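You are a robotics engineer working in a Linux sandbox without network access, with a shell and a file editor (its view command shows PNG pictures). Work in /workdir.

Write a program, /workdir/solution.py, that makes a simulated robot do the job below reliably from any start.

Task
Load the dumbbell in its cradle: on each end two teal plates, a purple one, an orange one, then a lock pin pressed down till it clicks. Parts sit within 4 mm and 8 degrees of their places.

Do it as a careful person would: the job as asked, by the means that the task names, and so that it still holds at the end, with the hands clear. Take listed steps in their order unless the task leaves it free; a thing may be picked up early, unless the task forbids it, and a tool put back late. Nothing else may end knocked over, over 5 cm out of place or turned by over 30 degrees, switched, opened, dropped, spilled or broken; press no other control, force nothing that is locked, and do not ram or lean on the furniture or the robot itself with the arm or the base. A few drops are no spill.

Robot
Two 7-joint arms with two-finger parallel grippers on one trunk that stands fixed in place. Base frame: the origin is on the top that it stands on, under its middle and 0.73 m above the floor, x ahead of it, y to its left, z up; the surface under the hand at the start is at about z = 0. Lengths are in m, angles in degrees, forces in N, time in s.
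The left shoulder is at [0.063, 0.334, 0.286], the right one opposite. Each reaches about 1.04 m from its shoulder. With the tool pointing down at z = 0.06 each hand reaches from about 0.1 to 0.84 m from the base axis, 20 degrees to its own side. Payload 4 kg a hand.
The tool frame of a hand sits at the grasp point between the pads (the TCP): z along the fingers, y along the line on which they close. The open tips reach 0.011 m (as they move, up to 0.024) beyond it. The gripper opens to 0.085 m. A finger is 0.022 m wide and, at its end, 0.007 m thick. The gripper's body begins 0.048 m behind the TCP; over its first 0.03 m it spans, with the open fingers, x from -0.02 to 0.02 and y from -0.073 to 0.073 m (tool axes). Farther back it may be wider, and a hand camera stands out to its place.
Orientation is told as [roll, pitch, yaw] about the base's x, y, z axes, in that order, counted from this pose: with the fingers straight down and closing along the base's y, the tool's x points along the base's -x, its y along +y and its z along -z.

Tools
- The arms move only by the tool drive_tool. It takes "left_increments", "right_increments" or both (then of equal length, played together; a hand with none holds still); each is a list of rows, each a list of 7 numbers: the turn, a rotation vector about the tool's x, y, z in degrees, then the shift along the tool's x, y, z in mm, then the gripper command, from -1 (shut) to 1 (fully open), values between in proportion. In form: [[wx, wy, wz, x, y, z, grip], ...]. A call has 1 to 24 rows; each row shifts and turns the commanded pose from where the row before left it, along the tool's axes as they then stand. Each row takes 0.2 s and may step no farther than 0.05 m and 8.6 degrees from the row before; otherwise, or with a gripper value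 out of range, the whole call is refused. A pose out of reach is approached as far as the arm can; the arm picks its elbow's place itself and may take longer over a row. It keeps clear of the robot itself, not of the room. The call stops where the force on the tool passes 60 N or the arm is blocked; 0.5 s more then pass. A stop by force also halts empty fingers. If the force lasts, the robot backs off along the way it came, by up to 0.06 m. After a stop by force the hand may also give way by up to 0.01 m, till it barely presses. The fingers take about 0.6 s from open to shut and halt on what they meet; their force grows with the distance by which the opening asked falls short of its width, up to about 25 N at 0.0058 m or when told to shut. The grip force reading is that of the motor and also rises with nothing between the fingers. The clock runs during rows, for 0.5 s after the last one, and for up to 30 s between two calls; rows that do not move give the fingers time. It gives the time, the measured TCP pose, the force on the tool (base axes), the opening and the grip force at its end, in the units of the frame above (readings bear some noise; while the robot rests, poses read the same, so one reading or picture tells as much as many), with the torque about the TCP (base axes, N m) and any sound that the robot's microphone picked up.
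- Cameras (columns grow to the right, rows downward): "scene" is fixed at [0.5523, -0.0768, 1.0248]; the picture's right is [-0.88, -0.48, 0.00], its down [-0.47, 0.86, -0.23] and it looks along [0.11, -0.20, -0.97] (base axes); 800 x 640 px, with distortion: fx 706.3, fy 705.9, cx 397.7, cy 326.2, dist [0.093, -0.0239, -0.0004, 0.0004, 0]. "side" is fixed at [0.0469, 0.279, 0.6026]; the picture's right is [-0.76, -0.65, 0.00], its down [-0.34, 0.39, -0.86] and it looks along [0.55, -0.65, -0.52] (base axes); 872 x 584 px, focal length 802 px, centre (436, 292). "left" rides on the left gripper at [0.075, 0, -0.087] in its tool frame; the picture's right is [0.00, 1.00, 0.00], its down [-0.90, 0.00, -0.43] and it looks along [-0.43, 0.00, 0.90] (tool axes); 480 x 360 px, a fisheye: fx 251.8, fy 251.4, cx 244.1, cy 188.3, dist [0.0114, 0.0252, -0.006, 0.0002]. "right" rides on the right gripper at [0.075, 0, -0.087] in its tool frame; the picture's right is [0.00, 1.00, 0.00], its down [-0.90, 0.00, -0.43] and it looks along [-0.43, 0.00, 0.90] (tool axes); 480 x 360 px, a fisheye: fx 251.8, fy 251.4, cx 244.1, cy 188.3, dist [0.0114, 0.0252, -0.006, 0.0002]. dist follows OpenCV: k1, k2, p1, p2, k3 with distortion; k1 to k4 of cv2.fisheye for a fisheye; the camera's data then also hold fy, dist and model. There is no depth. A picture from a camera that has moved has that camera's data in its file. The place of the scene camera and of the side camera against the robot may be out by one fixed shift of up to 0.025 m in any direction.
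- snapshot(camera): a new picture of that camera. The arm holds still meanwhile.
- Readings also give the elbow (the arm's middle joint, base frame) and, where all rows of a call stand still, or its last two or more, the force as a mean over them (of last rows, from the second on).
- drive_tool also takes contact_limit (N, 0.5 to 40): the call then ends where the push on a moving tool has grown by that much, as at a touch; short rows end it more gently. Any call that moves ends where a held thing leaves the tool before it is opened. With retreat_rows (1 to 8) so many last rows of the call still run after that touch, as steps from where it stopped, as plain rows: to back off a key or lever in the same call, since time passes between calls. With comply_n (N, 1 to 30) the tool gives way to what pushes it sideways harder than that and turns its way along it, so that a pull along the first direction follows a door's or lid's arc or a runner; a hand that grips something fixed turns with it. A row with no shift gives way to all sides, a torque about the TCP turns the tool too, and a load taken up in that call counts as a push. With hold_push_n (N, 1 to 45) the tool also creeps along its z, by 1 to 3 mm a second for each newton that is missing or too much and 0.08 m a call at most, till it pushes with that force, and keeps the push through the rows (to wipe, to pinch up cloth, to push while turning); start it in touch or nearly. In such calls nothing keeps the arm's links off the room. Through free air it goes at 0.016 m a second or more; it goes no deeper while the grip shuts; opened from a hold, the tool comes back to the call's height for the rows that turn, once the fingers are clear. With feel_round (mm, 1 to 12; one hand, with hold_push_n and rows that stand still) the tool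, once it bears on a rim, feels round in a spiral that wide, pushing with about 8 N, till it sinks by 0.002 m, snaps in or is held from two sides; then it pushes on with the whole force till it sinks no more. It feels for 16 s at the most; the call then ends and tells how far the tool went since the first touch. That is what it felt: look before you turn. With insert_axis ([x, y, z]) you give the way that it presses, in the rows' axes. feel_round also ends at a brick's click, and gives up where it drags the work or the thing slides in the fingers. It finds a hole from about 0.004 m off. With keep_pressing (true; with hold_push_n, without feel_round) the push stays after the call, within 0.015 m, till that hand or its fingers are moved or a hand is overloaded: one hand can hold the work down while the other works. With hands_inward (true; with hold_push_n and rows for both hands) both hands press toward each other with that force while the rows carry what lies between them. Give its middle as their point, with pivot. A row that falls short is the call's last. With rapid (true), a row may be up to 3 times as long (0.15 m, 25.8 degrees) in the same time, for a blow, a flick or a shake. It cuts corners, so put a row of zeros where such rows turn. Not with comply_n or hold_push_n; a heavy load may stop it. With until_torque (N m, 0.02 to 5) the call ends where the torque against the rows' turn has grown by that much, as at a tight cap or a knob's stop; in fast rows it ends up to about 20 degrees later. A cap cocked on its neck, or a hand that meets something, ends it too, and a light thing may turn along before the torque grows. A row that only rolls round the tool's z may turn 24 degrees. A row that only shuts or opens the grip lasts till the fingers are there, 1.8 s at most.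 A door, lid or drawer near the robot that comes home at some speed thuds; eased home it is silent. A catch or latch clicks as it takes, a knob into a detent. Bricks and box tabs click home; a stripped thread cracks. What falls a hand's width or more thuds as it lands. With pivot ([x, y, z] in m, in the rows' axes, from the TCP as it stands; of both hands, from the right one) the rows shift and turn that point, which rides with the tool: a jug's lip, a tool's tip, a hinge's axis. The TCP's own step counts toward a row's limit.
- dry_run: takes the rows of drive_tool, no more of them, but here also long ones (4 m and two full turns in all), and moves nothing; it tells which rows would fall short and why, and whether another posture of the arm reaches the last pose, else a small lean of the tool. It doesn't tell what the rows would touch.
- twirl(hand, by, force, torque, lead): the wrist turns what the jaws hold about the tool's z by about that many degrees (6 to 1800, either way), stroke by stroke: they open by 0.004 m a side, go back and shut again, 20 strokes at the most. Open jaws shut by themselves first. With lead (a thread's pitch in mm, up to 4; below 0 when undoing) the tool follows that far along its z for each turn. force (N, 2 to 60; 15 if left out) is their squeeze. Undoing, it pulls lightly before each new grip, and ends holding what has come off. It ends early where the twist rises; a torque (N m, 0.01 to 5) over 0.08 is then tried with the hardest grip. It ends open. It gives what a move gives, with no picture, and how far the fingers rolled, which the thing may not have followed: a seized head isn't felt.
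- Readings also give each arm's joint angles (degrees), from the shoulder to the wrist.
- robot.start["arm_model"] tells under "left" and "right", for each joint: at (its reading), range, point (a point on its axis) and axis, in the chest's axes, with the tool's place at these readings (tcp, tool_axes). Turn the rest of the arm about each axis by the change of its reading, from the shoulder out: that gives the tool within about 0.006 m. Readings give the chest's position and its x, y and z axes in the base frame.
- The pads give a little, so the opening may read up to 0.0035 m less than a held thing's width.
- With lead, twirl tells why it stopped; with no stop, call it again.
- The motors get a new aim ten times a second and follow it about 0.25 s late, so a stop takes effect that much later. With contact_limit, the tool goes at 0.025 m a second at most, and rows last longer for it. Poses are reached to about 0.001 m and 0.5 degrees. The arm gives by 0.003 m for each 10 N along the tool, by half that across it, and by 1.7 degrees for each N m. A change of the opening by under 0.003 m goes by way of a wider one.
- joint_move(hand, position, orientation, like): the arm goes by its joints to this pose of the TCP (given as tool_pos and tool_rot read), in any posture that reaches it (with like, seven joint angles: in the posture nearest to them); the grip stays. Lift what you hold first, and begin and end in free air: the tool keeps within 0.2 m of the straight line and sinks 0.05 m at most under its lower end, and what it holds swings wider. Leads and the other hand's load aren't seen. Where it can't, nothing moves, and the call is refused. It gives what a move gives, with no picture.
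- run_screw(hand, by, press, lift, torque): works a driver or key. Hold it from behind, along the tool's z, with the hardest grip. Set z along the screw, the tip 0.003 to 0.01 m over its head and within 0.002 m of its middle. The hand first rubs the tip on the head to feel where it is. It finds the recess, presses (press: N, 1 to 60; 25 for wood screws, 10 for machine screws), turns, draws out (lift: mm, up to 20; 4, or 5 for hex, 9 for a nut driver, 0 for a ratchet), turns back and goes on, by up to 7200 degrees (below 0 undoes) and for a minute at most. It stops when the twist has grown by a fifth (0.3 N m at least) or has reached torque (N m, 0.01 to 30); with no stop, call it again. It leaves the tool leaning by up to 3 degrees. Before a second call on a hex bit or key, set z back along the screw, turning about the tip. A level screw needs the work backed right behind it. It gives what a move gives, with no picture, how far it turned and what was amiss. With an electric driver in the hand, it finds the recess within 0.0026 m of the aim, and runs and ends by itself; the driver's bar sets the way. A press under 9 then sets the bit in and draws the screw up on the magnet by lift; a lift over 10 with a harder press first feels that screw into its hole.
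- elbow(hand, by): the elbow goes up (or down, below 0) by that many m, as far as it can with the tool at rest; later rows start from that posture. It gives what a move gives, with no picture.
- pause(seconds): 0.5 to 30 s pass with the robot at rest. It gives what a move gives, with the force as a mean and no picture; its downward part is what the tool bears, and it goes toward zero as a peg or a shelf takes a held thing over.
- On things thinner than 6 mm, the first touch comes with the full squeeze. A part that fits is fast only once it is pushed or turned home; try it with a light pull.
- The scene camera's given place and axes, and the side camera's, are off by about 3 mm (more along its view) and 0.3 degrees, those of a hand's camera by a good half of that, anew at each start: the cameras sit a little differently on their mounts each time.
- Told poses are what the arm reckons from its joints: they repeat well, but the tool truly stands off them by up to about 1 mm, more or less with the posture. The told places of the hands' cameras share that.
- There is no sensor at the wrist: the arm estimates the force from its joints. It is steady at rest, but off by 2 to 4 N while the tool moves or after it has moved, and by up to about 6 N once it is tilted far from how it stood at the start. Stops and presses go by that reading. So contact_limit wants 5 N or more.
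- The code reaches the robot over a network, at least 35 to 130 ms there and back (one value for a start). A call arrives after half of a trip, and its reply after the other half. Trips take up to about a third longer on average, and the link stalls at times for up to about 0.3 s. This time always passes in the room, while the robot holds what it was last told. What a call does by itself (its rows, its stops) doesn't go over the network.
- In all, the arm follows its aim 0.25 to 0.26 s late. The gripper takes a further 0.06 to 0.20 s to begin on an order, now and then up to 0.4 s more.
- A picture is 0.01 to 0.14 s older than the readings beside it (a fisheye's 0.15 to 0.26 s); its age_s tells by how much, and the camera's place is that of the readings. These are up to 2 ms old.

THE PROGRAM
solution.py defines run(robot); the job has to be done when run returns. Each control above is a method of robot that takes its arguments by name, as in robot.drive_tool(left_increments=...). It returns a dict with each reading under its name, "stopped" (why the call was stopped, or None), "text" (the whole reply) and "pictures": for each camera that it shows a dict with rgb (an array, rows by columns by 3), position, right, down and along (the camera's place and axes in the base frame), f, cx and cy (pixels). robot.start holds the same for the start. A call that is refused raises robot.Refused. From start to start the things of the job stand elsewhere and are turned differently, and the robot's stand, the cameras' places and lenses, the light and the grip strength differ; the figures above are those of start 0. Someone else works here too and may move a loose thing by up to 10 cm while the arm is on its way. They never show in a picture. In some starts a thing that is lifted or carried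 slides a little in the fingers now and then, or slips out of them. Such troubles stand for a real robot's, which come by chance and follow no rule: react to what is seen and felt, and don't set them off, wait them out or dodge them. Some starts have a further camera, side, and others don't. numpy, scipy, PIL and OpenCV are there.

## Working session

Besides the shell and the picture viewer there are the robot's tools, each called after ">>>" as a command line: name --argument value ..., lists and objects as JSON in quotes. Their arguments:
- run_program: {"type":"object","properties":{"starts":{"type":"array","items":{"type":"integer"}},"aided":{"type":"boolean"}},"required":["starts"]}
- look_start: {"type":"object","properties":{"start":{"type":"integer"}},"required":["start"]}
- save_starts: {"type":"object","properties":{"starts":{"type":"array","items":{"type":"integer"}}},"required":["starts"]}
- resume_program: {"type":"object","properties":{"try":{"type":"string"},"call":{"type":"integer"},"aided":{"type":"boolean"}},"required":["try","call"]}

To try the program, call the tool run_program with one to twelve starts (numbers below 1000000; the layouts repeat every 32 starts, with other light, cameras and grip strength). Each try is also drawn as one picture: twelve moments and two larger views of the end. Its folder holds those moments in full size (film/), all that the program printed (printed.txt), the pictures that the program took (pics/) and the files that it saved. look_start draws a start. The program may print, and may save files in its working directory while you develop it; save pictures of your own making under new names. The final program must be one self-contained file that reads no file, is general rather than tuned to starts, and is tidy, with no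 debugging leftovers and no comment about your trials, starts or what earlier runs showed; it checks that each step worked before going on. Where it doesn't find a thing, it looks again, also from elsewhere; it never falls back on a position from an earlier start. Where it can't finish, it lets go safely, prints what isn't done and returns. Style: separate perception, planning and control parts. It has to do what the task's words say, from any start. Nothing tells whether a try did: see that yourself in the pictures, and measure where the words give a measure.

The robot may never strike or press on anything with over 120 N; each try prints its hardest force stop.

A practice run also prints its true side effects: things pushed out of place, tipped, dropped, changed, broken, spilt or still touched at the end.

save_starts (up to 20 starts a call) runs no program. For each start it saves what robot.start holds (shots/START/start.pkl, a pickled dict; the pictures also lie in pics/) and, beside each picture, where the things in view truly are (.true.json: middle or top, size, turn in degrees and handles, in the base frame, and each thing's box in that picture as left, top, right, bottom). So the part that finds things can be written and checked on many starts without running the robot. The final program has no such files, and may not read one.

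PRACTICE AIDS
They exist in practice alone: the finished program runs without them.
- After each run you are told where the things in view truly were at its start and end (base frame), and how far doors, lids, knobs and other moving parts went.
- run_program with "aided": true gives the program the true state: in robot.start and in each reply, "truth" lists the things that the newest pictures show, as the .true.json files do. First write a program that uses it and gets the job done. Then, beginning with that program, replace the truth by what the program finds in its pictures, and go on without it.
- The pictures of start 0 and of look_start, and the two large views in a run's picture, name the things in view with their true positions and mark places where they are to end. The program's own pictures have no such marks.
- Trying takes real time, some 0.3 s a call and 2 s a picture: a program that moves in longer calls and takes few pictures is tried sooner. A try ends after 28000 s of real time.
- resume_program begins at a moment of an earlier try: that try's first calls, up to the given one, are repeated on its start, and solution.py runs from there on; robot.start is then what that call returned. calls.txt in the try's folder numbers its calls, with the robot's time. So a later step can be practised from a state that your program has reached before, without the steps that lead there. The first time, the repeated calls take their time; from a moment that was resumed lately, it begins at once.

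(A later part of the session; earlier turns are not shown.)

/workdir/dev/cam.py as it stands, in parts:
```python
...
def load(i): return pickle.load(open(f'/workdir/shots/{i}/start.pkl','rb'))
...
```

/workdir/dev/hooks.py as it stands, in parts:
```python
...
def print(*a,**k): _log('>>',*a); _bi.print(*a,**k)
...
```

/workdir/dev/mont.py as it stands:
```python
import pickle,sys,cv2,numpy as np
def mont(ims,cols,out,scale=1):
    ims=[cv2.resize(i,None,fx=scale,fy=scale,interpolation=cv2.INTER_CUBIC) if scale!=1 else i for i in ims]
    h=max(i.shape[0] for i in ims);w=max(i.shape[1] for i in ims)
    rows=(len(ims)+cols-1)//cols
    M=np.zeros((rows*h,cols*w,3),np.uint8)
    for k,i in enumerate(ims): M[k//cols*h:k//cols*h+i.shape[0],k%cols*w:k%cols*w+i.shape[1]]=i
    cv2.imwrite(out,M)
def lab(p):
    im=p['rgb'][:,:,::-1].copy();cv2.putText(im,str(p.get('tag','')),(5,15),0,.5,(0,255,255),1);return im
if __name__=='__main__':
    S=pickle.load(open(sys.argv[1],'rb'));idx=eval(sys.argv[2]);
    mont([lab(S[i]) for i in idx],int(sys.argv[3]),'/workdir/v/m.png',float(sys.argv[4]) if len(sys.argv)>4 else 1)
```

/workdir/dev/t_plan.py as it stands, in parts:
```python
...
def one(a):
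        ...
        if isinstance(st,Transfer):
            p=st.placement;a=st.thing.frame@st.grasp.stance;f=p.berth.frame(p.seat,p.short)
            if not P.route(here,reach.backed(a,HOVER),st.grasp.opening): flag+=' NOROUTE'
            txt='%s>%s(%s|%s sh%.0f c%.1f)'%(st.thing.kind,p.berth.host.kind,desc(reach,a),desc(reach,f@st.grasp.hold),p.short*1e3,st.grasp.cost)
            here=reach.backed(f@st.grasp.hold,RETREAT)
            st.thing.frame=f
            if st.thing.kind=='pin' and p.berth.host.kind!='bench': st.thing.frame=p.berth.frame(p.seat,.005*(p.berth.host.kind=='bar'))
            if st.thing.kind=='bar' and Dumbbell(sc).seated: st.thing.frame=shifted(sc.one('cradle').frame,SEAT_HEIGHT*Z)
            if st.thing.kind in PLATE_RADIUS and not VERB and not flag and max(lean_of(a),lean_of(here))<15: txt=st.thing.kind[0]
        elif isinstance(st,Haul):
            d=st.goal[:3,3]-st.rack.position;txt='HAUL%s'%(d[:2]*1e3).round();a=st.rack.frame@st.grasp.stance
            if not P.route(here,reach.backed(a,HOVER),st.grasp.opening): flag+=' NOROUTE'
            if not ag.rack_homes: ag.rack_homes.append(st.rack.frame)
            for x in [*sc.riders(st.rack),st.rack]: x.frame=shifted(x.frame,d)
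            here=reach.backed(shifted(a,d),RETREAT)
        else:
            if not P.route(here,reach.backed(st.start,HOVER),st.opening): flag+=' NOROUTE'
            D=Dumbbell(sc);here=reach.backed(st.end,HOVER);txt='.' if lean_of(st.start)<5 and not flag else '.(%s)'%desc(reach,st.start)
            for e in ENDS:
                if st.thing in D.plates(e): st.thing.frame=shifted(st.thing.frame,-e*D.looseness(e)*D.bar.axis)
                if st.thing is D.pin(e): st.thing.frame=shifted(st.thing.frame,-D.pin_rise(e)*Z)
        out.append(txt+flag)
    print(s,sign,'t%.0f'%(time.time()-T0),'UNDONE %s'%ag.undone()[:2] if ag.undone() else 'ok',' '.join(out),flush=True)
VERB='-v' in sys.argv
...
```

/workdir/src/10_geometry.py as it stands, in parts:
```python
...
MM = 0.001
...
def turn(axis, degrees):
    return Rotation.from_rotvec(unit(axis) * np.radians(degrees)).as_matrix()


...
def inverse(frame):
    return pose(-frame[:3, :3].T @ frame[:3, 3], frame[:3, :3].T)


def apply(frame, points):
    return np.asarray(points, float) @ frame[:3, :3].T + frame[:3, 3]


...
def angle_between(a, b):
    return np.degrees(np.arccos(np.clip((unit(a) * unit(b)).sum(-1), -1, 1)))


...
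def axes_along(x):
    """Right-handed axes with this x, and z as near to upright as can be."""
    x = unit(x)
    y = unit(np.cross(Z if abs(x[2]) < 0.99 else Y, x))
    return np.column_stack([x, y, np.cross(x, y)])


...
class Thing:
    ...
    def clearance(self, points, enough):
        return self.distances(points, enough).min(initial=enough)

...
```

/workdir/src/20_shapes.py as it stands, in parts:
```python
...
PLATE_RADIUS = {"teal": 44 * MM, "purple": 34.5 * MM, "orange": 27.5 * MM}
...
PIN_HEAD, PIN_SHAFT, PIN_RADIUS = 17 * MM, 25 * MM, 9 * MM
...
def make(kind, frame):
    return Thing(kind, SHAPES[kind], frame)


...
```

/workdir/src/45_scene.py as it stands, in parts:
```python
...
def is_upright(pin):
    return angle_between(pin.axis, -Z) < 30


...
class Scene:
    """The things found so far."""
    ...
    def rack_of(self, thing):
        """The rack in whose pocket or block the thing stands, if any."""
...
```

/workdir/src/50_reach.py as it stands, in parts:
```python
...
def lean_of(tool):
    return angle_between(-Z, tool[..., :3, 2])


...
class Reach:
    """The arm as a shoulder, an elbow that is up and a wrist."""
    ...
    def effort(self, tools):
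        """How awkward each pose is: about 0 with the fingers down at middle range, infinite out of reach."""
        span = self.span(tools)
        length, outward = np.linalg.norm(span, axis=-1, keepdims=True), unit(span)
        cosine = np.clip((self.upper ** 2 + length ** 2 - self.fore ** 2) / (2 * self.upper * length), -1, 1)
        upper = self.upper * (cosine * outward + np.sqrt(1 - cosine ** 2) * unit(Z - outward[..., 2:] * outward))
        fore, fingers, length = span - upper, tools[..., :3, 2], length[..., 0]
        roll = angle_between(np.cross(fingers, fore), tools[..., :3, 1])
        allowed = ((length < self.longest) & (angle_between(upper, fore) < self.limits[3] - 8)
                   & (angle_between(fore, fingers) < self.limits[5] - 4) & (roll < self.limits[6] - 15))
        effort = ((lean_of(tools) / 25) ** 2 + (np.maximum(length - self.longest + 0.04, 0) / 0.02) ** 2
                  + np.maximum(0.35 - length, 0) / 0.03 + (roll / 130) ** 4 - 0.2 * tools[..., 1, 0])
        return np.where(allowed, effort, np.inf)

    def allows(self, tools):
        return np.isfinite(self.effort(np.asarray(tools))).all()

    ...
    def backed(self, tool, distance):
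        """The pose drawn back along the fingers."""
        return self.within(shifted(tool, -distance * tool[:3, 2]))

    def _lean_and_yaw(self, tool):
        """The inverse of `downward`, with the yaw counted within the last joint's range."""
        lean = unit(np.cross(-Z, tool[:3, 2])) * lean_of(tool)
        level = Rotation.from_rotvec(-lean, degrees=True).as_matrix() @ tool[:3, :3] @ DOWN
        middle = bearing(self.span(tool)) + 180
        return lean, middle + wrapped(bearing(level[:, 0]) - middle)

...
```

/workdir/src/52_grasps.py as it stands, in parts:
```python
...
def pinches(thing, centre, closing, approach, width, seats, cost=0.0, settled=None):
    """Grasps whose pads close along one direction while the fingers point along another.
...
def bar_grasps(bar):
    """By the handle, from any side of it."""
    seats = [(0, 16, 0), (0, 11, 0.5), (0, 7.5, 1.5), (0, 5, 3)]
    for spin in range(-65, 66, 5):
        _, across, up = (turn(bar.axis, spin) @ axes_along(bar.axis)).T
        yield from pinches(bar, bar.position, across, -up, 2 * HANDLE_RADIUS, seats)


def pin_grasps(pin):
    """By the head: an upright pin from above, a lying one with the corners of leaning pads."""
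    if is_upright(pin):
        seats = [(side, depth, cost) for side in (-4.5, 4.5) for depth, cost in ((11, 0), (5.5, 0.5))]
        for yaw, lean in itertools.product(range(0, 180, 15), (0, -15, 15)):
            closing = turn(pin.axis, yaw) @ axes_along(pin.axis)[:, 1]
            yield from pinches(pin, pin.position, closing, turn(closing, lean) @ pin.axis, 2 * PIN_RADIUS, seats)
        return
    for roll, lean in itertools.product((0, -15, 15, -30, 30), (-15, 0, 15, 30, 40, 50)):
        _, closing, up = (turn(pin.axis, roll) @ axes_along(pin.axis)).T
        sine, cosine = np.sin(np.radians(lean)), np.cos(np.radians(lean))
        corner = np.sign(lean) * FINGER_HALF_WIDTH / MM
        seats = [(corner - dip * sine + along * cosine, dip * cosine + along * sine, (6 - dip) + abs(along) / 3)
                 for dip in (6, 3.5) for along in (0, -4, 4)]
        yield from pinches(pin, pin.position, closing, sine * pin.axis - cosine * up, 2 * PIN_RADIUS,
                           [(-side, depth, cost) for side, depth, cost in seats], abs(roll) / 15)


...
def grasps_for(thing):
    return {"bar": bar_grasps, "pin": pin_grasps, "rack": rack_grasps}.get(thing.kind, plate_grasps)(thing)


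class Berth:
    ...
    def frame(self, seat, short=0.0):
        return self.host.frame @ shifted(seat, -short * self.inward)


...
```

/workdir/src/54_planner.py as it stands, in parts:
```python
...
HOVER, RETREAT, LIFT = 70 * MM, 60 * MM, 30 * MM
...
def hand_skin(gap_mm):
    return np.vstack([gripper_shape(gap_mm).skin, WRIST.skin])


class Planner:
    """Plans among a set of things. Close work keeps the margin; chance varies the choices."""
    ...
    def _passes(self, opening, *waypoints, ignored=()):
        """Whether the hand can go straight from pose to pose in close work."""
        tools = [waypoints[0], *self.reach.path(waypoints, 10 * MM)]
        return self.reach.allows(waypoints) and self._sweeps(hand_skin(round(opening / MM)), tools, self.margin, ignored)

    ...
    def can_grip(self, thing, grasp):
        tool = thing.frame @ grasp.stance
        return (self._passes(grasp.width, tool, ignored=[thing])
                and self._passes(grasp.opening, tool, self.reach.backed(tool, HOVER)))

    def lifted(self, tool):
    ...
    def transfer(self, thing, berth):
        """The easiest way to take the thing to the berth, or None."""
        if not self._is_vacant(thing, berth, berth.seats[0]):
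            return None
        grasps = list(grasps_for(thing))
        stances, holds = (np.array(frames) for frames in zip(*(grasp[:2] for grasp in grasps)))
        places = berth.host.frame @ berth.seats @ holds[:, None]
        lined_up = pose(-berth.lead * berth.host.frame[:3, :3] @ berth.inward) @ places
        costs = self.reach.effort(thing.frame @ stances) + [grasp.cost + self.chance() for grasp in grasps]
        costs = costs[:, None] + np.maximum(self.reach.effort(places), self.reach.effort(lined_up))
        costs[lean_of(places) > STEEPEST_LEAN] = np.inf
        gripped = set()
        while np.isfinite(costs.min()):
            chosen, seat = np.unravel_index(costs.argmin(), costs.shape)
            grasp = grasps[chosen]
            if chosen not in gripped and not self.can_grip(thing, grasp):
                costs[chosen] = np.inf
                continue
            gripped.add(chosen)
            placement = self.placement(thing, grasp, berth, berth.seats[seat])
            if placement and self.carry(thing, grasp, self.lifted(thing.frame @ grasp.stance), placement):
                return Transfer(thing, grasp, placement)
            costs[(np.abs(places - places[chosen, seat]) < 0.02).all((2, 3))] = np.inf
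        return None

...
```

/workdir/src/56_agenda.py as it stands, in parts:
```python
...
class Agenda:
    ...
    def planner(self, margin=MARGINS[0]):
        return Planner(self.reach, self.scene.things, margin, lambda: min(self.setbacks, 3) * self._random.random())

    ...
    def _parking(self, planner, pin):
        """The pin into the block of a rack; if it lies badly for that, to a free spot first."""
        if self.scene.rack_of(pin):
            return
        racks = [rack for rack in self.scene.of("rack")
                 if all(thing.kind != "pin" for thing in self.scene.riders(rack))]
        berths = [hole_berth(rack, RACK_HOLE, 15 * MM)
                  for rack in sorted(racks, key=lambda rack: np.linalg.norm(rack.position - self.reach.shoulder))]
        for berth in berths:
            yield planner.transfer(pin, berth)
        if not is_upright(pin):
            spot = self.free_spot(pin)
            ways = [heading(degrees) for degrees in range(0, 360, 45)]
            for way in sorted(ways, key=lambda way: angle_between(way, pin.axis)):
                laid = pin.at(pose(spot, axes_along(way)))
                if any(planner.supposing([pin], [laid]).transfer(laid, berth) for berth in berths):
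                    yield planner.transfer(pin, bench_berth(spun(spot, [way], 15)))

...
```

```bash
cd /workdir; export OMP_NUM_THREADS=1 OPENBLAS_NUM_THREADS=1; cat > /tmp/d1.py <<'E'
exec(open('/workdir/dev/lib.py').read())
R=pickle.load(open('/workdir/v/truth_scenes.pkl','rb'))
s=int(sys.argv[1]);sc=Scene();sc.things=[make(k,f) for k,f in R[s][0]];reach=Reach(load(s),'right');P=Planner(reach,sc.things,.0025)
for pin in sc.of('pin'):
  if is_upright(pin): continue
  print(pin.position,pin.axis)
  G=list(grasps_for(pin))
  for g in G[:6*24]:
    t=pin.frame@g.stance
    if g.cost>0 or not reach.allows(t): continue
    c={o.kind:round(o.clearance(apply(t,hand_skin(round(g.opening*1e3))),.01)*1e3,1) for o in P.obstacles}
    c2={o.kind:round(o.clearance(apply(t,hand_skin(18)),.01)*1e3,1) for o in P.obstacles}
    print(round(lean_of(t)),round(reach._lean_and_yaw(t)[1]),{k:(float(v),float(c2[k])) for k,v in c.items() if v<6},P.can_grip(pin,g), (t[:3,3]-pin.position).round(4))
E
python3 /tmp/d1.py 0
```

```text
[ 0.45777315 -0.4044011   0.021     ] [ 0.9781476  -0.20791169  0.        ]
15 168 {'cradle': (3.9, 3.0)} True [-0.0042  0.0009  0.0204]
0 168 {'cradle': (4.0, 3.0)} True [0.     0.     0.0184]
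15 168 {'cradle': (3.9, 3.0)} True [ 0.0042 -0.0009  0.0204]
[ 0.61713729 -0.39588821  0.021     ] [0.30901699 0.95105652 0.        ]
15 72 {'cradle': (-4.0, -1.4)} False [-0.0013 -0.0041  0.0204]
15 252 {'cradle': (-4.0, -1.4)} False [-0.0013 -0.0041  0.0204]
0 72 {'cradle': (-3.6, -3.2)} False [0.     0.     0.0184]
0 252 {'cradle': (-3.6, -3.2)} False [0.     0.     0.0184]
15 72 {'backdrop': (3.7, 3.7), 'cradle': (-3.8, -3.8)} False [0.0013 0.0041 0.0204]
15 252 {'cradle': (-3.8, -3.4)} False [0.0013 0.0041 0.0204]
30 72 {'backdrop': (-34.2, -34.2), 'cradle': (-3.9, -2.4)} False [-0.0008 -0.0025  0.0206]
30 252 {'cradle': (-3.5, -2.4)} False [-0.0008 -0.0025  0.0206]
40 72 {'backdrop': (-51.5, -51.5), 'cradle': (-4.5, -3.7)} False [-0.0022 -0.0069  0.0198]
40 252 {'backdrop': (-10.0, -10.0), 'cradle': (-4.3, -3.2)} False [-0.0022 -0.0069  0.0198]
50 72 {'backdrop': (-63.5, -63.5), 'cradle': (-6.8, -4.1)} False [-0.0036 -0.011   0.0181]
50 252 {'backdrop': (-63.2, -63.2), 'cradle': (-6.5, -5.1)} False [-0.0036 -0.011   0.0181]
```

```bash
cd /workdir; export OMP_NUM_THREADS=1 OPENBLAS_NUM_THREADS=1; python3 - <<'E'
p='src/52_grasps.py';s=open(p).read()
s=s.replace('''    """By the head: an upright pin from above, a lying one with the corners of leaning pads."""''','''    """An upright pin by its head; a lying one by its head with the corners of the pads, or by its ends."""''')
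s=s.replace('''        return
    for roll, lean in itertools.product((0, -15''','''        return
    yield from pinches(pin, pin.position + PIN_SHAFT / 2 * pin.axis, pin.axis, -axes_along(pin.axis)[:, 2],
                       PIN_HEAD + PIN_SHAFT, [(side, 6, 2 + abs(side) / 5) for side in (0, -5, 5)])
    for roll, lean in itertools.product((0, -15''')
open(p,'w').write(s)
p='src/54_planner.py';s=open(p).read()
s=s.replace('''        return (self._passes(grasp.width, tool, ignored=[thing])
                and self._passes(grasp.opening, tool, self.reach.backed(tool, HOVER)))
''','''        return (self._passes(grasp.width, tool, ignored=[thing]) and self._passes(grasp.opening, tool)
                and self._passes(grasp.opening, tool, self.reach.backed(tool, HOVER)))
''')
open(p,'w').write(s)
p='src/56_agenda.py';s=open(p).read()
s=s.replace('''        if self.scene.rack_of(pin):
            return
''','''        if self.scene.rack_of(pin) or not any(planner.can_grip(pin, grasp) for grasp in grasps_for(pin)):
            return
''')
open(p,'w').write(s)
E
time timeout 570 python3 dev/t_plan.py | cut -c1-900 | sort -n
```

```text
0 1 t4 ok pin>bench(y168 l0 s410|y45 l0 s292 sh0 c0.0) pin>bench(y162 l0 s567|y180 l0 s684 sh0 c3.0) bar>cradle(y178 l0 s502|y180 l0 s496 sh0 c0.0) t . t . teal>bar(y272 l20 s351|y270 l10 s406 sh20 c0.0) . HAUL[-20.   1.] teal>bar(y267 l21 s711|y270 l0 s591 sh20 c2.5) . p . p . orange>bar(y266 l20 s696|y270 l10 s387 sh20 c0.0) . orange>bar(y272 l30 s350|y270 l0 s610 sh20 c0.0) . pin>rack(y225 l40 s434|y302 l50 s540 sh11 c0.0) pin>bar(y240 l0 s420|y178 l0 s609 sh0 c0.5) . pin>rack(y270 l30 s716|y272 l60 s556 sh13 c0.0) HAUL[20. -1.] pin>bar(y255 l15 s460|y193 l15 s472 sh8 c0.5) M1.2 .
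1 1 t2 ok bar>cradle(y177 l0 s428|y180 l0 s507 sh0 c0.0) t . t . t . teal>bar(y271 l30 s319|y270 l0 s601 sh20 c0.0) . p . purple>bar(y271 l30 s348|y270 l0 s611 sh20 c0.0) . o . orange>bar(y271 l40 s327|y270 l0 s620 sh20 c0.0) . pin>bar(y240 l0 s442|y-0 l0 s410 sh0 c0.0) . pin>bar(y240 l0 s551|y180 l0 s617 sh0 c0.0) .
2 1 t1 ok bar>cradle(y260 l0 s497|y180 l0 s508 sh0 c0.0) t . t . teal>bar(y265 l20 s344|y270 l10 s413 sh20 c0.0) . t . p . p . o . orange>bar(y265 l30 s342|y270 l0 s620 sh20 c0.0) . pin>bar(y225 l0 s390|y-0 l0 s410 sh0 c0.0) . pin>bar(y225 l15 s632|y180 l15 s536 sh0 c0.0) .
3 -1 t4 ok bar>cradle(y184 l0 s491|y180 l11 s512 sh0 c2.5) bar>cradle(y180 l30 s541|y180 l60 s521 sh0 c0.0) t . t . teal>bar(y266 l30 s337|y270 l10 s406 sh20 c0.0) . HAUL[-30.  -4.] t . p . purple>bar(y266 l20 s335|y270 l0 s602 sh20 c0.0) . o . orange>bar(y266 l40 s346|y270 l0 s611 sh20 c0.0) . pin>bar(y240 l0 s441|y180 l0 s608 sh0 c0.0) . pin>rack(y240 l0 s651|y236 l0 s368 sh5 c0.0) HAUL[30.  4.] pin>bar(y255 l15 s402|y184 l15 s474 sh0 c0.5) M1.2 .
3 1 t5 ok bar>cradle(y184 l0 s491|y180 l11 s491 sh0 c2.5) bar>cradle(y180 l60 s520|y180 l30 s541 sh0 c0.0) t . t . teal>bar(y266 l30 s337|y270 l10 s406 sh20 c0.0) . HAUL[-30.  -4.] t . p . purple>bar(y266 l20 s335|y270 l0 s602 sh20 c0.0) . o . orange>bar(y266 l40 s346|y270 l0 s611 sh20 c0.0) . pin>bar(y240 l0 s441|y180 l0 s608 sh0 c0.0) . pin>rack(y240 l0 s651|y236 l0 s368 sh5 c0.0) HAUL[30.  4.] pin>bar(y255 l15 s402|y184 l15 s474 sh0 c0.5) M1.2 .
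4 1 t3 ok bar>cradle(y265 l25 s611|y180 l25 s535 sh0 c3.0) M1.2 t . t . teal>bar(y266 l20 s329|y270 l10 s406 sh20 c0.0) . teal>bar(y260 l21 s722|y270 l0 s591 sh20 c2.5) . p . purple>bar(y266 l20 s360|y270 l0 s602 sh20 c0.0) . orange>bar(y259 l20 s708|y270 l10 s387 sh20 c0.0) . orange>bar(y266 l30 s332|y270 l0 s611 sh20 c0.0) . pin>bar(y255 l0 s435|y180 l0 s608 sh0 c0.0) . pin>rack(y240 l0 s590|y236 l0 s392 sh5 c0.0) pin>bar(y255 l15 s427|y184 l15 s474 sh0 c0.5) M1.2 .
5 1 t2 ok pin>rack(y225 l0 s379|y231 l0 s381 sh9 c0.0) bar>cradle(y194 l0 s658|y180 l0 s495 sh0 c0.0) t . t . teal>bar(y276 l30 s320|y270 l10 s405 sh20 c0.0) . t . p . purple>bar(y276 l20 s327|y270 l0 s601 sh20 c0.0) . o . orange>bar(y276 l40 s321|y270 l0 s610 sh20 c0.0) . pin>bar(y240 l0 s568|y180 l0 s607 sh0 c0.0) . pin>bar(y255 l15 s416|y189 l15 s472 sh3 c0.5) M1.2 .
6 1 t1 ok bar>cradle(y179 l0 s482|y180 l0 s523 sh0 c0.0) t . t . teal>bar(y270 l30 s304|y270 l10 s424 sh20 c0.0) . t . p . p . o . orange>bar(y270 l40 s298|y270 l10 s617 sh20 c0.0) . pin>bar(y240 l0 s389|y-0 l0 s429 sh0 c0.0) . pin>rack(y87 l40 s673|y270 l50 s454 sh11 c0.0) pin>bar(y240 l0 s383|y180 l0 s631 sh0 c0.5) .
7 1 t2 ok bar>cradle(y148 l0 s664|y180 l0 s496 sh0 c0.0) t . t . teal>bar(y279 l40 s309|y270 l10 s406 sh20 c0.0) . HAUL[-30.   0.] t . p . purple>bar(y279 l20 s296|y270 l0 s602 sh20 c0.0) . o . orange>bar(y279 l50 s314|y270 l0 s611 sh20 c0.0) . pin>bar(y210 l0 s391|y180 l0 s608 sh0 c0.0) . pin>rack(y240 l0 s597|y234 l0 s363 sh5 c0.0) HAUL[30. -0.] pin>bar(y255 l15 s396|y186 l15 s474 sh0 c0.5) M1.2 .
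8 1 t3 ok pin>rack(y225 l0 s480|y225 l0 s543 sh9 c0.0) bar>cradle(y180 l0 s584|y180 l0 s594 sh0 c0.0) t . teal>bar(y270 l0 s501|y270 l20 s669 sh20 c0.0) .(y180 l10 s693) t . HAUL[-46.  20.] teal>bar(y268 l21 s715|y270 l20 s681 sh20 c2.5) .(y180 l10 s705) p . purple>bar(y270 l0 s457|y270 l20 s692 sh20 c0.0) .(y180 l10 s715) orange>bar(y267 l20 s700|y270 l10 s483 sh20 c0.0) . o .(y180 l10 s723) pin>bar(y225 l15 s528|y180 l15 s622 sh0 c0.0) .(y180 l8 s707) HAUL[ 46. -20.] pin>bar(y255 l15 s581|y195 l15 s568 sh9 c0.5) M1.2 .
9 1 t2 UNDONE ['the far end is not locked'] bar>cradle(y187 l0 s450|y180 l0 s507 sh0 c0.0) t . t . t . teal>bar(y269 l30 s351|y270 l0 s600 sh20 c0.0) . p . purple>bar(y269 l20 s351|y270 l0 s610 sh20 c0.0) . o . orange>bar(y269 l30 s321|y270 l0 s619 sh20 c0.0) . pin>bar(y225 l0 s695|y180 l0 s409 sh0 c0.0) .
10 1 t3 ok pin>bench(y202 l15 s465|y180 l15 s360 sh0 c0.0) bar>cradle(y178 l0 s483|y180 l0 s497 sh0 c0.0) t . t . t . HAUL[-40.   0.] t . p . p . o . orange>bar(y269 l20 s342|y270 l0 s611 sh20 c0.0) . pin>bar(y240 l0 s685|y180 l0 s396 sh0 c0.0) . pin>bench(y180 l15 s360|y90 l15 s690 sh0 c0.0) pin>rack(y270 l30 s705|y269 l60 s584 sh13 c0.0) pin>bar(y240 l0 s436|y181 l0 s610 sh0 c0.5) . HAUL[40. -0.]
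11 1 t2 ok pin>rack(y225 l0 s675|y216 l0 s420 sh7 c0.0) bar>cradle(y177 l0 s518|y180 l0 s554 sh0 c0.0) t . t . teal>bar(y261 l20 s361|y270 l10 s459 sh20 c0.0) . HAUL[-40.   3.] teal>bar(y266 l21 s713|y270 l10 s637 sh20 c2.5) . p . p . o . orange>bar(y261 l20 s326|y270 l0 s667 sh20 c0.0) . pin>bar(y240 l0 s482|y180 l0 s665 sh0 c0.0) . HAUL[40. -3.] pin>bar(y255 l15 s451|y189 l15 s530 sh3 c0.5) M1.2 .
12 1 t2 ok bar>cradle(y180 l0 s522|y180 l0 s496 sh0 c0.0) t . t . teal>bar(y266 l20 s330|y270 l10 s406 sh20 c0.0) . HAUL[-50.   1.] t . p . purple>bar(y266 l20 s358|y270 l0 s602 sh20 c0.0) . o . orange>bar(y266 l30 s341|y270 l0 s610 sh20 c0.0) . pin>bar(y240 l0 s630|y180 l0 s608 sh0 c0.0) . pin>rack(y84 l40 s566|y266 l50 s509 sh11 c0.0) HAUL[50. -1.] pin>bar(y255 l15 s416|y184 l15 s474 sh0 c0.5) M1.2 .
13 1 t2 ok bar>cradle(y278 l0 s487|y180 l0 s496 sh0 c0.0) t . t . teal>bar(y256 l20 s349|y270 l10 s406 sh20 c0.0) . HAUL[-40.   1.] teal>bar(y270 l21 s708|y270 l0 s591 sh20 c2.5) . p . p . o . orange>bar(y256 l30 s360|y270 l0 s611 sh20 c0.0) . pin>bar(y240 l0 s456|y180 l0 s608 sh0 c0.0) . pin>rack(y240 l0 s668|y241 l0 s388 sh5 c0.0) HAUL[40. -1.] pin>bar(y255 l15 s420|y194 l15 s472 sh8 c0.5) M1.2 .
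14 -1 t3 ok bar>cradle(y210 l20 s430|y180 l53 s512 sh0 c1.5) M1.2 bar>cradle(y180 l30 s542|y180 l60 s522 sh3 c0.0) M1.2 t . t . teal>bar(y264 l21 s712|y270 l10 s407 sh20 c2.5) . teal>bar(y270 l20 s330|y270 l0 s592 sh20 c0.0) . p . purple>bar(y270 l20 s358|y270 l0 s603 sh20 c0.0) . orange>bar(y263 l20 s697|y270 l10 s388 sh20 c0.0) . orange>bar(y270 l30 s339|y270 l0 s611 sh20 c0.0) . pin>bar(y240 l0 s443|y180 l0 s609 sh0 c0.0) . pin>rack(y225 l0 s654|y240 l0 s379 sh5 c0.0) pin>bar(y255 l15 s422|y195 l15 s472 sh9 c0.5) M1.2 .
14 1 t3 ok bar>cradle(y210 l15 s326|y360 l58 s519 sh0 c0.5) bar>cradle(y180 l30 s542|y180 l60 s522 sh3 c0.0) M1.2 t . t . teal>bar(y264 l21 s712|y270 l10 s407 sh20 c2.5) . teal>bar(y270 l20 s330|y270 l0 s592 sh20 c0.0) . p . purple>bar(y270 l20 s358|y270 l0 s603 sh20 c0.0) . orange>bar(y263 l20 s697|y270 l10 s388 sh20 c0.0) . orange>bar(y270 l30 s339|y270 l0 s611 sh20 c0.0) . pin>bar(y240 l0 s443|y180 l0 s609 sh0 c0.0) . pin>rack(y225 l0 s654|y240 l0 s379 sh5 c0.0) pin>bar(y255 l15 s422|y195 l15 s472 sh9 c0.5) M1.2 .
15 -1 t3 UNDONE ['the bar is not seated in the cradle', 'a teal plate is not on the near end'] 
15 1 t3 UNDONE ['the bar is not seated in the cradle', 'a teal plate is not on the near end'] 
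16 -1 t2 ok bar>cradle(y182 l10 s565|y180 l55 s515 sh0 c0.5) t . t . teal>bar(y287 l20 s298|y270 l10 s407 sh20 c0.0) . HAUL[-30.   0.] t . p . purple>bar(y287 l20 s333|y270 l0 s602 sh20 c0.0) . o . orange>bar(y287 l40 s316|y270 l0 s611 sh20 c0.0) . pin>bar(y240 l0 s681|y180 l0 s609 sh0 c0.0) . HAUL[30. -0.] pin>rack(y276 l50 s540|y287 l40 s428 sh3 c2.3) M1.2 pin>bar(y255 l15 s439|y193 l15 s473 sh8 c0.5) M1.2 .
16 1 t2 ok bar>cradle(y182 l15 s567|y180 l30 s543 sh0 c0.5) t . t . teal>bar(y287 l20 s298|y270 l10 s407 sh20 c0.0) . HAUL[-30.   0.] t . p . purple>bar(y287 l20 s333|y270 l0 s602 sh20 c0.0) . o . orange>bar(y287 l40 s316|y270 l0 s611 sh20 c0.0) . pin>bar(y240 l0 s681|y180 l0 s609 sh0 c0.0) . HAUL[30. -0.] pin>rack(y276 l50 s540|y287 l40 s428 sh3 c2.3) M1.2 pin>bar(y255 l15 s439|y193 l15 s473 sh8 c0.5) M1.2 .
17 1 t4 ok pin>rack(y225 l0 s343|y221 l0 s400 sh8 c0.0) pin>bench(y141 l0 s557|y135 l0 s666 sh0 c0.0) bar>cradle(y265 l25 s356|y179 l25 s472 sh0 c4.0) M0.0 t . t . teal>bar(y266 l20 s343|y269 l0 s399 sh20 c0.0) . HAUL[-38. -12.] t . p . p . o . orange>bar(y266 l30 s349|y269 l0 s593 sh20 c0.0) . pin>bar(y240 l0 s399|y183 l0 s592 sh0 c0.5) . pin>rack(y135 l40 s526|y266 l50 s523 sh11 c0.0) HAUL[38. 12.] pin>bar(y255 l15 s437|y183 l15 s457 sh0 c0.5) M1.2 .
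18 1 t3 UNDONE ['the bar is not seated in the cradle', 'a teal plate is not on the near end'] 
19 1 t2 ok pin>rack(y225 l0 s389|y230 l0 s443 sh9 c0.0) pin>rack(y258 l30 s579|y279 l60 s667 sh9 c4.8) bar>cradle(y179 l0 s517|y180 l0 s496 sh0 c0.0) t . t . t . teal>bar(y265 l21 s701|y270 l0 s591 sh20 c2.5) . p . p . o . orange>bar(y275 l20 s332|y270 l0 s611 sh20 c0.0) . pin>bar(y240 l0 s442|y175 l0 s611 sh7 c0.5) . pin>bar(y255 l15 s622|y186 l15 s474 sh0 c0.5) M1.2 .
20 1 t1 ok pin>rack(y137 l33 s331|y274 l60 s478 sh11 c4.8) bar>cradle(y180 l0 s452|y180 l0 s523 sh0 c0.0) t . t . t . teal>bar(y274 l30 s303|y270 l10 s597 sh20 c0.0) . p . purple>bar(y274 l20 s313|y270 l10 s608 sh20 c0.0) . o . orange>bar(y274 l40 s301|y270 l10 s616 sh20 c0.0) . pin>bar(y240 l0 s373|y-4 l0 s430 sh0 c0.5) . pin>bar(y225 l0 s675|y180 l0 s630 sh0 c0.0) .
21 1 t1 ok pin>rack(y225 l0 s630|y223 l0 s408 sh8 c0.0) bar>cradle(y181 l0 s459|y180 l0 s507 sh0 c0.0) t . t . teal>bar(y268 l20 s329|y270 l10 s412 sh20 c0.0) . HAUL[-20.   1.] t . p . p . o . orange>bar(y268 l30 s324|y270 l0 s620 sh20 c0.0) . pin>bar(y240 l0 s398|y0 l0 s410 sh0 c0.0) . pin>bar(y240 l0 s407|y182 l0 s619 sh0 c0.5) . HAUL[20. -1.]
22 1 t1 ok bar>cradle(y177 l0 s525|y180 l0 s496 sh0 c0.0) t . t . teal>bar(y275 l20 s337|y270 l10 s406 sh20 c0.0) . teal>bar(y270 l21 s721|y270 l0 s591 sh20 c2.5) . p . p . o . orange>bar(y275 l30 s336|y270 l0 s611 sh20 c0.0) . pin>bar(y225 l0 s691|y180 l0 s396 sh0 c0.0) . pin>bar(y225 l0 s342|y180 l0 s608 sh0 c0.0) .
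23 1 t2 UNDONE ['the far end is not locked'] bar>cradle(y174 l0 s492|y180 l0 s507 sh0 c0.0) t . t . teal>bar(y276 l20 s300|y270 l10 s412 sh20 c0.0) . teal>bar(y264 l21 s716|y270 l0 s600 sh20 c2.5) . purple>bar(y276 l20 s336|y270 l10 s401 sh20 c0.0) . p . orange>bar(y263 l20 s702|y270 l10 s393 sh20 c0.0) . orange>bar(y276 l40 s318|y270 l0 s619 sh20 c0.0) . pin>bar(y225 l0 s660|y-0 l0 s409 sh0 c0.0) .
24 1 t2 ok pin>rack(y225 l0 s575|y225 l0 s372 sh9 c0.0) bar>cradle(y183 l0 s466|y180 l0 s496 sh0 c0.0) t . t . teal>bar(y270 l30 s353|y270 l10 s406 sh20 c0.0) . HAUL[-40.  -3.] t . p . purple>bar(y270 l20 s345|y270 l0 s601 sh20 c0.0) . o . orange>bar(y270 l30 s325|y270 l0 s610 sh20 c0.0) . pin>bar(y255 l0 s367|y180 l0 s608 sh0 c0.0) . HAUL[40.  3.] pin>bar(y255 l15 s412|y195 l15 s471 sh9 c0.5) M1.2 .
25 1 t12 ok pin>bench(y120 l15 s447|y180 l15 s361 sh0 c0.0) bar>cradle(y181 l0 s497|y180 l0 s496 sh0 c0.0) t . t . teal>bar(y279 l20 s326|y270 l10 s406 sh20 c0.0) . pin>rack(y225 l0 s584|y249 l0 s398 sh5 c0.0) [8s] HAUL[-50.   0.] t . p . p . o . orange>bar(y279 l30 s320|y270 l0 s610 sh20 c0.0) . pin>bench(y180 l0 s288|y90 l0 s662 sh0 c0.0) pin>rack(y270 l40 s687|y270 l50 s675 sh11 c0.0) pin>bar(y240 l0 s578|y180 l0 s609 sh0 c0.5) . HAUL[50. -0.] pin>bar(y255 l15 s448|y186 l15 s473 sh0 c0.5) M1.2 .
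26 1 t2 ok bar>cradle(y177 l0 s478|y180 l0 s496 sh0 c0.0) t . t . t . teal>bar(y258 l20 s352|y270 l0 s592 sh20 c0.0) . p . p . o . orange>bar(y258 l20 s327|y270 l0 s611 sh20 c0.0) . pin>bar(y240 l0 s443|y180 l0 s609 sh0 c0.0) . pin>rack(y240 l0 s677|y243 l0 s373 sh5 c0.0) pin>bar(y255 l15 s414|y192 l15 s472 sh4 c0.5) M1.2 .
27 1 t1 ok pin>rack(y225 l0 s643|y224 l0 s376 sh9 c0.0) bar>cradle(y178 l0 s462|y180 l0 s522 sh0 c0.0) t . t . teal>bar(y269 l30 s298|y270 l10 s424 sh20 c0.0) . t . p . purple>bar(y269 l20 s312|y270 l10 s607 sh20 c0.0) . o . orange>bar(y269 l40 s295|y270 l10 s616 sh20 c0.0) . pin>bar(y240 l0 s398|y-0 l0 s428 sh0 c0.0) . pin>bar(y240 l0 s374|y181 l0 s631 sh0 c0.5) .
28 1 t3 UNDONE ['the bar is not seated in the cradle', 'a teal plate is not on the near end'] 
29 1 t2 ok pin>rack(y225 l0 s599|y225 l0 s381 sh9 c0.0) bar>cradle(y180 l0 s485|y180 l0 s495 sh0 c0.0) t . t . teal>bar(y265 l21 s703|y270 l10 s406 sh20 c2.5) . teal>bar(y270 l20 s332|y270 l0 s591 sh20 c0.0) . p . purple>bar(y270 l20 s359|y270 l0 s601 sh20 c0.0) . o . orange>bar(y270 l30 s340|y270 l0 s610 sh20 c0.0) . pin>bar(y225 l0 s329|y180 l0 s608 sh0 c0.0) . pin>bar(y255 l15 s423|y195 l15 s471 sh9 c0.5) M1.2 .
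30 1 t2 ok pin>bench(y182 l0 s561|y180 l0 s686 sh0 c2.0) bar>cradle(y184 l0 s459|y180 l0 s495 sh0 c0.0) t . t . teal>bar(y275 l20 s335|y270 l10 s405 sh20 c0.0) . HAUL[-30.   3.] teal>bar(y266 l21 s713|y270 l0 s591 sh20 c2.5) . p . p . orange>bar(y265 l20 s698|y270 l10 s386 sh20 c0.0) . orange>bar(y275 l30 s337|y270 l0 s610 sh20 c0.0) . pin>bar(y240 l0 s405|y180 l0 s395 sh0 c0.0) . pin>rack(y90 l40 s694|y275 l50 s514 sh11 c0.0) pin>bar(y240 l0 s399|y175 l0 s610 sh8 c0.5) . HAUL[30. -3.]
31 1 t2 ok bar>cradle(y180 l0 s588|y180 l0 s616 sh0 c0.0) t . teal>bar(y268 l0 s427|y270 l30 s665 sh20 c0.0) .(y180 l20 s695) t . HAUL[-40.  -1.] teal>bar(y271 l5 s710|y270 l30 s677 sh20 c2.5) .(y180 l20 s707) p . purple>bar(y268 l0 s381|y270 l30 s688 sh20 c0.0) .(y180 l20 s717) o . orange>bar(y268 l20 s314|y270 l30 s697 sh20 c0.0) .(y180 l30 s719) pin>bar(y240 l0 s475|y-0 l0 s518 sh0 c0.0) . pin>rack(y306 l40 s563|y283 l50 s577 sh11 c3.5) HAUL[40.  1.] pin>bar(y210 l15 s397|y182 l15 s644 sh0 c0.5) M1.2 .(y180 l16 s711)
real	0m50.513s
user	1m38.181s
sys	0m1.067s
```

```bash
cd /workdir; export OMP_NUM_THREADS=1 OPENBLAS_NUM_THREADS=1; python3 - <<'E'
p='src/52_grasps.py';s=open(p).read()
s=s.replace('''    seats = [(0, 16, 0), (0, 11, 0.5), (0, 7.5, 1.5), (0, 5, 3)]
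''','''    seats = [(side, depth, cost + abs(side) / 9) for side in (0, -9, 9, -18, 18)
             for depth, cost in ((16, 0), (11, 0.5), (7.5, 1.5), (5, 3))]
''')
open(p,'w').write(s)
p='src/54_planner.py';s=open(p).read()
s=s.replace("costs[(np.abs(places - places[chosen, seat]) < 0.02).all((2, 3))] = np.inf","costs[(np.abs(places - places[chosen, seat]) < [0.03, 0.03, 0.03, 3 * MM]).all((2, 3))] = np.inf")
open(p,'w').write(s)
p='src/50_reach.py';s=open(p).read()
s=s.replace("(roll < self.limits[6] - 15)","(roll < self.limits[6] - 30)").replace("(roll / 130) ** 4","(roll / 130) ** 8")
open(p,'w').write(s)
s=open('dev/t_plan.py').read()
s=s.replace("if st.thing.kind in PLATE_RADIUS and not VERB and not flag and max(lean_of(a),lean_of(here))<15: txt=st.thing.kind[0]","if st.thing.kind in PLATE_RADIUS and not VERB and not flag: txt=st.thing.kind[0]+'%.0f'%(lean_of(a)/10)\n            elif not VERB and not flag and max(lean_of(a),lean_of(f@st.grasp.hold))<5 and st.grasp.cost<1: txt='%s>%s'%(st.thing.kind,p.berth.host.kind)").replace("if lean_of(st.start)<5 and not flag","if not flag")
open('dev/t_plan.py','w').write(s)
E
python3 -c "
import pickle;m=pickle.load(open('shots/0/start.pkl','rb'))['arm_model']['right'];print(m['range'])"
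time timeout 570 python3 dev/t_plan.py | cut -c1-900 | sort -n | sed 's/ \. / /g'
```

```text
[[-175.0, 175.0], [-126.0, 126.0], [-175.0, 175.0], [2.0, 145.0], [-175.0, 175.0], [-117.0, 117.0], [-175.0, 175.0]]
0 1 t4 ok pin>bench pin>bench(y162 l0 s567|y180 l0 s684 sh0 c3.0) bar>cradle t0 t0 t2 HAUL[-20.   1.] t2 p1 p0 o2 o3 pin>rack(y225 l40 s434|y296 l50 s686 sh11 c0.0) pin>bar pin>rack(y270 l30 s716|y272 l60 s556 sh13 c0.0) pin>bar HAUL[20. -1.]
1 1 t2 ok bar>cradle t0 t1 t1 t3 p0 p3 o0 o4 pin>bar pin>bar .
2 1 t1 ok bar>cradle t0 t0 t2 t1 p1 p0 o1 o3 pin>bar pin>bar .
3 -1 t4 ok bar>cradle(y184 l0 s500|y180 l11 s521 sh0 c2.5) bar>cradle(y180 l30 s541|y180 l60 s521 sh0 c0.0) t0 t1 t3 HAUL[-30.  -4.] t1 p0 p2 o0 o4 pin>bar pin>bar HAUL[30.  4.]
3 1 t5 ok bar>cradle(y184 l0 s500|y180 l11 s500 sh0 c2.5) bar>cradle(y180 l60 s520|y180 l30 s541 sh0 c0.0) t0 t1 t3 HAUL[-30.  -4.] [3s] t1 p0 p2 o0 o4 pin>bar pin>bar HAUL[30.  4.]
4 1 t2 ok bar>cradle(y265 l15 s559|y180 l15 s533 sh0 c2.5) t0 t0 t2 t2 p0 p2 o2 o3 pin>bar pin>bar .
5 1 t2 ok pin>rack bar>cradle t1 t0 t3 t1 p0 p2 o1 o4 pin>bar pin>bar(y255 l0 s378|y189 l0 s610 sh6 c0.5) M1.2 .
6 1 t2 ok bar>cradle t0 t1 t3 t1 p0 p1 o0 o4 pin>bar pin>rack(y87 l40 s673|y270 l50 s454 sh11 c0.0) pin>bar .
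7 1 t2 ok bar>cradle t0 t0 t4 HAUL[-30.   0.] t1 p0 p2 o1 o5 pin>bar pin>bar HAUL[30. -0.]
8 1 t2 ok pin>rack bar>cradle t0 t0 t0 HAUL[-46.  20.] t2 p0 p0 o2 o0 pin>bar pin>bar(y240 l15 s544|y180 l15 s622 sh0 c0.0) HAUL[ 46. -20.]
9 1 t2 UNDONE ['the far end is not locked'] bar>cradle t0 t0 t1 t3 p0 p2 o0 o3 pin>bar .
10 1 t3 ok pin>bench(y202 l15 s465|y180 l15 s360 sh0 c0.0) bar>cradle t0 t0 t1 HAUL[-40.   0.] t1 p0 p0 o1 o2 pin>bar pin>bench(y180 l15 s360|y90 l15 s690 sh0 c0.0) pin>rack(y270 l30 s705|y269 l60 s584 sh13 c0.0) pin>bar HAUL[40. -0.]
11 1 t2 ok pin>rack bar>cradle t0 t0 t2 HAUL[-40.   3.] t2 p0 p1 o1 o2 pin>bar HAUL[40. -3.] pin>bar(y255 l0 s417|y189 l0 s667 sh6 c0.5) M1.2 .
12 1 t2 ok bar>cradle t1 t0 t2 HAUL[-50.   1.] t1 p0 p2 o1 o3 pin>bar pin>rack(y84 l30 s536|y266 l60 s538 sh13 c0.0) pin>bar HAUL[50. -1.]
13 1 t2 ok bar>cradle t0 t0 t2 HAUL[-40.   1.] t2 p1 p0 o1 o3 pin>bar pin>bar HAUL[40. -1.]
14 -1 t2 ok bar>cradle(y210 l25 s443|y180 l48 s498 sh0 c2.5) bar>cradle(y180 l30 s543|y180 l60 s523 sh3 c0.5) t0 t1 t2 t2 p0 p2 o2 o3 pin>bar pin>bar .
14 1 t2 ok bar>cradle(y210 l15 s326|y360 l58 s519 sh0 c0.5) bar>cradle(y180 l30 s543|y180 l60 s523 sh3 c0.5) t0 t1 t2 t2 p0 p2 o2 o3 pin>bar pin>bar .
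15 -1 t4 ok bar>cradle(y186 l5 s503|y180 l6 s498 sh0 c4.0) bar>cradle(y180 l30 s542|y180 l60 s522 sh0 c0.0) t0 t0 t0 HAUL[-30.  -3.] t1 p0 p0 o1 o1 pin>bar HAUL[30.  3.] pin>bench(y186 l21 s527|y272 l21 s401 sh1 c3.5) M1.2 pin>rack(y90 l40 s347|y290 l50 s674 sh11 c0.0) pin>bar .
15 1 t4 ok bar>cradle(y186 l5 s503|y180 l16 s481 sh0 c4.0) bar>cradle(y180 l60 s521|y180 l30 s541 sh0 c0.0) t0 t0 t0 HAUL[-30.  -3.] t1 p0 p0 o1 o1 pin>bar HAUL[30.  3.] pin>bench(y186 l21 s527|y272 l21 s401 sh1 c3.5) M1.2 pin>rack(y90 l40 s347|y290 l50 s674 sh11 c0.0) pin>bar .
16 -1 t3 ok bar>cradle(y182 l10 s565|y180 l55 s515 sh0 c0.5) t0 t0 t2 HAUL[-30.   0.] t1 p0 p2 o1 o4 pin>bar HAUL[30. -0.] pin>rack(y96 l30 s485|y272 l60 s549 sh8 c2.3) M1.2 pin>bar .
16 1 t3 ok bar>cradle(y182 l15 s567|y180 l30 s543 sh0 c0.5) t0 t0 t2 HAUL[-30.   0.] t1 p0 p2 o1 o4 pin>bar HAUL[30. -0.] pin>rack(y96 l30 s485|y272 l60 s549 sh8 c2.3) M1.2 pin>bar .
17 1 t3 ok pin>rack pin>bench bar>cradle(y265 l0 s496|y179 l0 s496 sh0 c2.0) t0 t0 t2 HAUL[-38. -12.] t1 p1 p0 o1 o3 pin>bar pin>rack(y135 l40 s526|y266 l50 s523 sh11 c0.0) pin>bar HAUL[38. 12.]
18 1 t18 UNDONE ['the bar is not seated in the cradle', 'a teal plate is not on the near end'] 
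19 1 t2 ok pin>rack pin>rack(y258 l30 s579|y279 l60 s667 sh9 c4.8) bar>cradle t0 t0 t1 t2 p0 p0 o1 o2 pin>bar pin>bar(y255 l0 s584|y186 l0 s609 sh0 c0.5) M1.2 .
20 1 t2 ok pin>rack(y137 l33 s331|y274 l60 s478 sh11 c4.8) bar>cradle t0 t1 t1 t3 p0 p2 o0 o4 pin>bar pin>bar .
21 1 t2 ok pin>rack bar>cradle t0 t0 t2 HAUL[-20.   1.] t1 p0 p1 o1 o3 pin>bar pin>bar HAUL[20. -1.]
22 1 t1 ok bar>cradle t0 t0 t2 t2 p0 p1 o1 o3 pin>bar pin>bar .
23 1 t2 UNDONE ['the far end is not locked'] bar>cradle t0 t0 t2 t2 p2 p0 o2 o4 pin>bar .
24 1 t2 ok pin>rack bar>cradle t1 t0 t3 HAUL[-40.  -3.] t1 p0 p2 o1 o3 pin>bar pin>bar HAUL[40.  3.]
25 1 t15 ok pin>bench(y120 l15 s447|y180 l15 s361 sh0 c0.0) bar>cradle t0 t0 t2 pin>rack(y270 l0 s589|y264 l0 s403 sh5 c0.0) [9s] HAUL[-50.   0.] t1 p0 p1 o1 o3 pin>bench pin>rack(y270 l40 s687|y270 l50 s675 sh11 c0.0) pin>bar HAUL[50. -0.] pin>bar(y270 l0 s403|y186 l0 s609 sh0 c0.5) M1.2 .
26 1 t2 ok bar>cradle t0 t1 t1 t2 p0 p1 o0 o2 pin>bar pin>bar .
27 1 t2 ok pin>rack bar>cradle t0 t1 t3 t0 p0 p1 o0 o4 pin>bar pin>bar .
28 1 t2 ok bar>cradle(y179 l0 s545|y180 l0 s537 sh0 c2.0) t0 t0 t3 HAUL[-70.   2.] t1 p0 p0 o0 o3 pin>bar pin>bar HAUL[70. -2.]
29 1 t2 ok pin>rack bar>cradle t0 t1 t2 t2 p0 p2 o1 o3 pin>bar(y255 l15 s358|y180 l15 s472 sh0 c0.0) pin>bar .
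30 1 t3 ok pin>bench(y182 l0 s561|y180 l0 s686 sh0 c2.0) bar>cradle t0 t0 t2 HAUL[-30.   3.] t2 p0 p1 o2 o3 pin>bar pin>rack(y90 l40 s694|y275 l50 s514 sh11 c0.0) pin>bar HAUL[30. -3.]
31 1 t3 ok bar>cradle t0 t0 t1 HAUL[-40.  -1.] t1 p0 p0 o0 o1 pin>bar pin>rack(y306 l40 s563|y286 l50 s660 sh11 c3.5) HAUL[40.  1.] pin>bar(y240 l15 s560|y194 l15 s653 sh8 c0.5) M1.2 .
real	0m56.945s
user	1m48.799s
sys	0m0.676s
```

```bash
cd /workdir; export OMP_NUM_THREADS=1 OPENBLAS_NUM_THREADS=1; python3 - <<'E'
p='src/52_grasps.py';s=open(p).read()
s=s.replace("closing = turn(pin.axis, yaw) @ axes_along(pin.axis)[:, 1]","closing = turn(pin.axis, yaw) @ pin.frame[:3, 1]")
open(p,'w').write(s)
p='src/50_reach.py';s=open(p).read()
s=s.replace("roll = angle_between(np.cross(fingers, fore), tools[..., :3, 1])","roll = np.maximum(*(angle_between(np.cross(a, b), tools[..., :3, 1]) for a, b in ((fingers, fore), (span, Z))))")
open(p,'w').write(s)
E
cat > /tmp/d1.py <<'E'
exec(open('/workdir/dev/lib.py').read())
R=pickle.load(open('/workdir/v/truth_scenes.pkl','rb'))
s=int(sys.argv[1]);sc=Scene();sc.things=[make(k,f) for k,f in R[s][0] if k not in PLATE_RADIUS or sys.argv[2]=='bar'];reach=Reach(load(s),'right');P=Planner(reach,sc.things,.0025)
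for pin in sc.of(sys.argv[2]):
  if pin.kind=='pin' and is_upright(pin): continue
  print(pin.position,pin.axis,[ (apply(inverse(r.frame),pin.position)*1e3).round(1) for r in sc.of('rack','cradle')])
  out=[]
  for g in grasps_for(pin):
    t=pin.frame@g.stance
    if not reach.allows(t): continue
    c={}
    for o in P.obstacles:
        v=min(o.clearance(apply(t,hand_skin(round(g.opening*1e3))),.01),o.clearance(apply(t,hand_skin(round(g.width*1e3))),.01) if o is not pin else 1)*1e3
        if v<5: c[o.kind]=round(float(v),1)
    out.append((min(c.values(),default=5),round(lean_of(t)),round(reach._lean_and_yaw(t)[1]),round(g.opening*1e3),round(g.cost,1),c))
  for o in sorted(out,key=lambda o:-o[0])[:6]: print(o)
E
python3 /tmp/d1.py 18 bar; python3 /tmp/d1.py 9 pin;  python3 /tmp/d1.py 23 pin
```

```text
[ 0.531 -0.395  0.029] [ 0.12186934 -0.99254615  0.        ] [array([-10.4,  23. ,  29. ]), array([ 167.3, -179.4,   29. ]), array([190.1, 173.7,  29. ])]
(-2.0, 20, 277, 35, 6.0, {'cradle': -2.0, 'bar': 3.0})
(-2.0, 20, 97, 35, 6.0, {'cradle': -2.0, 'bar': 3.0})
(-2.1, 0, 277, 35, 4.5, {'cradle': -2.1, 'bar': 3.5})
(-2.1, 0, 97, 35, 4.5, {'cradle': -2.1, 'bar': 3.5})
(-2.1, 0, 277, 35, 6.0, {'cradle': -2.1, 'bar': 3.5})
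(-2.1, 0, 97, 35, 6.0, {'cradle': -2.1, 'bar': 3.5})
[ 0.40425384 -0.27172475  0.019     ] [ 0.93969262 -0.34202014  0.        ] [array([-135.8,  192.8,   19. ]), array([ 71.6, -21.5,  19. ]), array([290.8,   1.8,  19. ])]
(-1.0, 21, 162, 33, 4.8, {'rack': -1.0})
(-1.0, 21, 162, 27, 5.8, {'pin': 4.8, 'rack': -1.0})
(-1.0, 33, 164, 27, 5.5, {'pin': 4.6, 'rack': -1.0})
(-1.1, 21, 162, 33, 2.3, {'rack': -1.1})
(-1.1, 21, 162, 27, 3.3, {'pin': 4.6, 'rack': -1.1})
(-1.3, 33, 164, 33, 5.8, {'bench': 4.8, 'rack': -1.3})
[ 0.42011179 -0.29013729  0.019     ] [ 0.95105652 -0.30901699  0.        ] [array([-120.,  175.,   19.]), array([ 69.5, -19.5,  19. ]), array([299.,  58.,  19.])]
(-0.9, 33, 166, 27, 5.5, {'pin': 4.6, 'rack': -0.9})
(-1.0, 33, 166, 33, 4.5, {'bench': 4.8, 'rack': -1.0})
(-1.1, 21, 164, 33, 4.8, {'rack': -1.1})
(-1.1, 21, 164, 27, 5.8, {'pin': 4.8, 'rack': -1.1})
(-1.4, 15, 162, 27, 2.3, {'pin': 4.6, 'rack': -1.4})
(-1.4, 15, 162, 27, 4.8, {'pin': 4.8, 'rack': -1.4})
```

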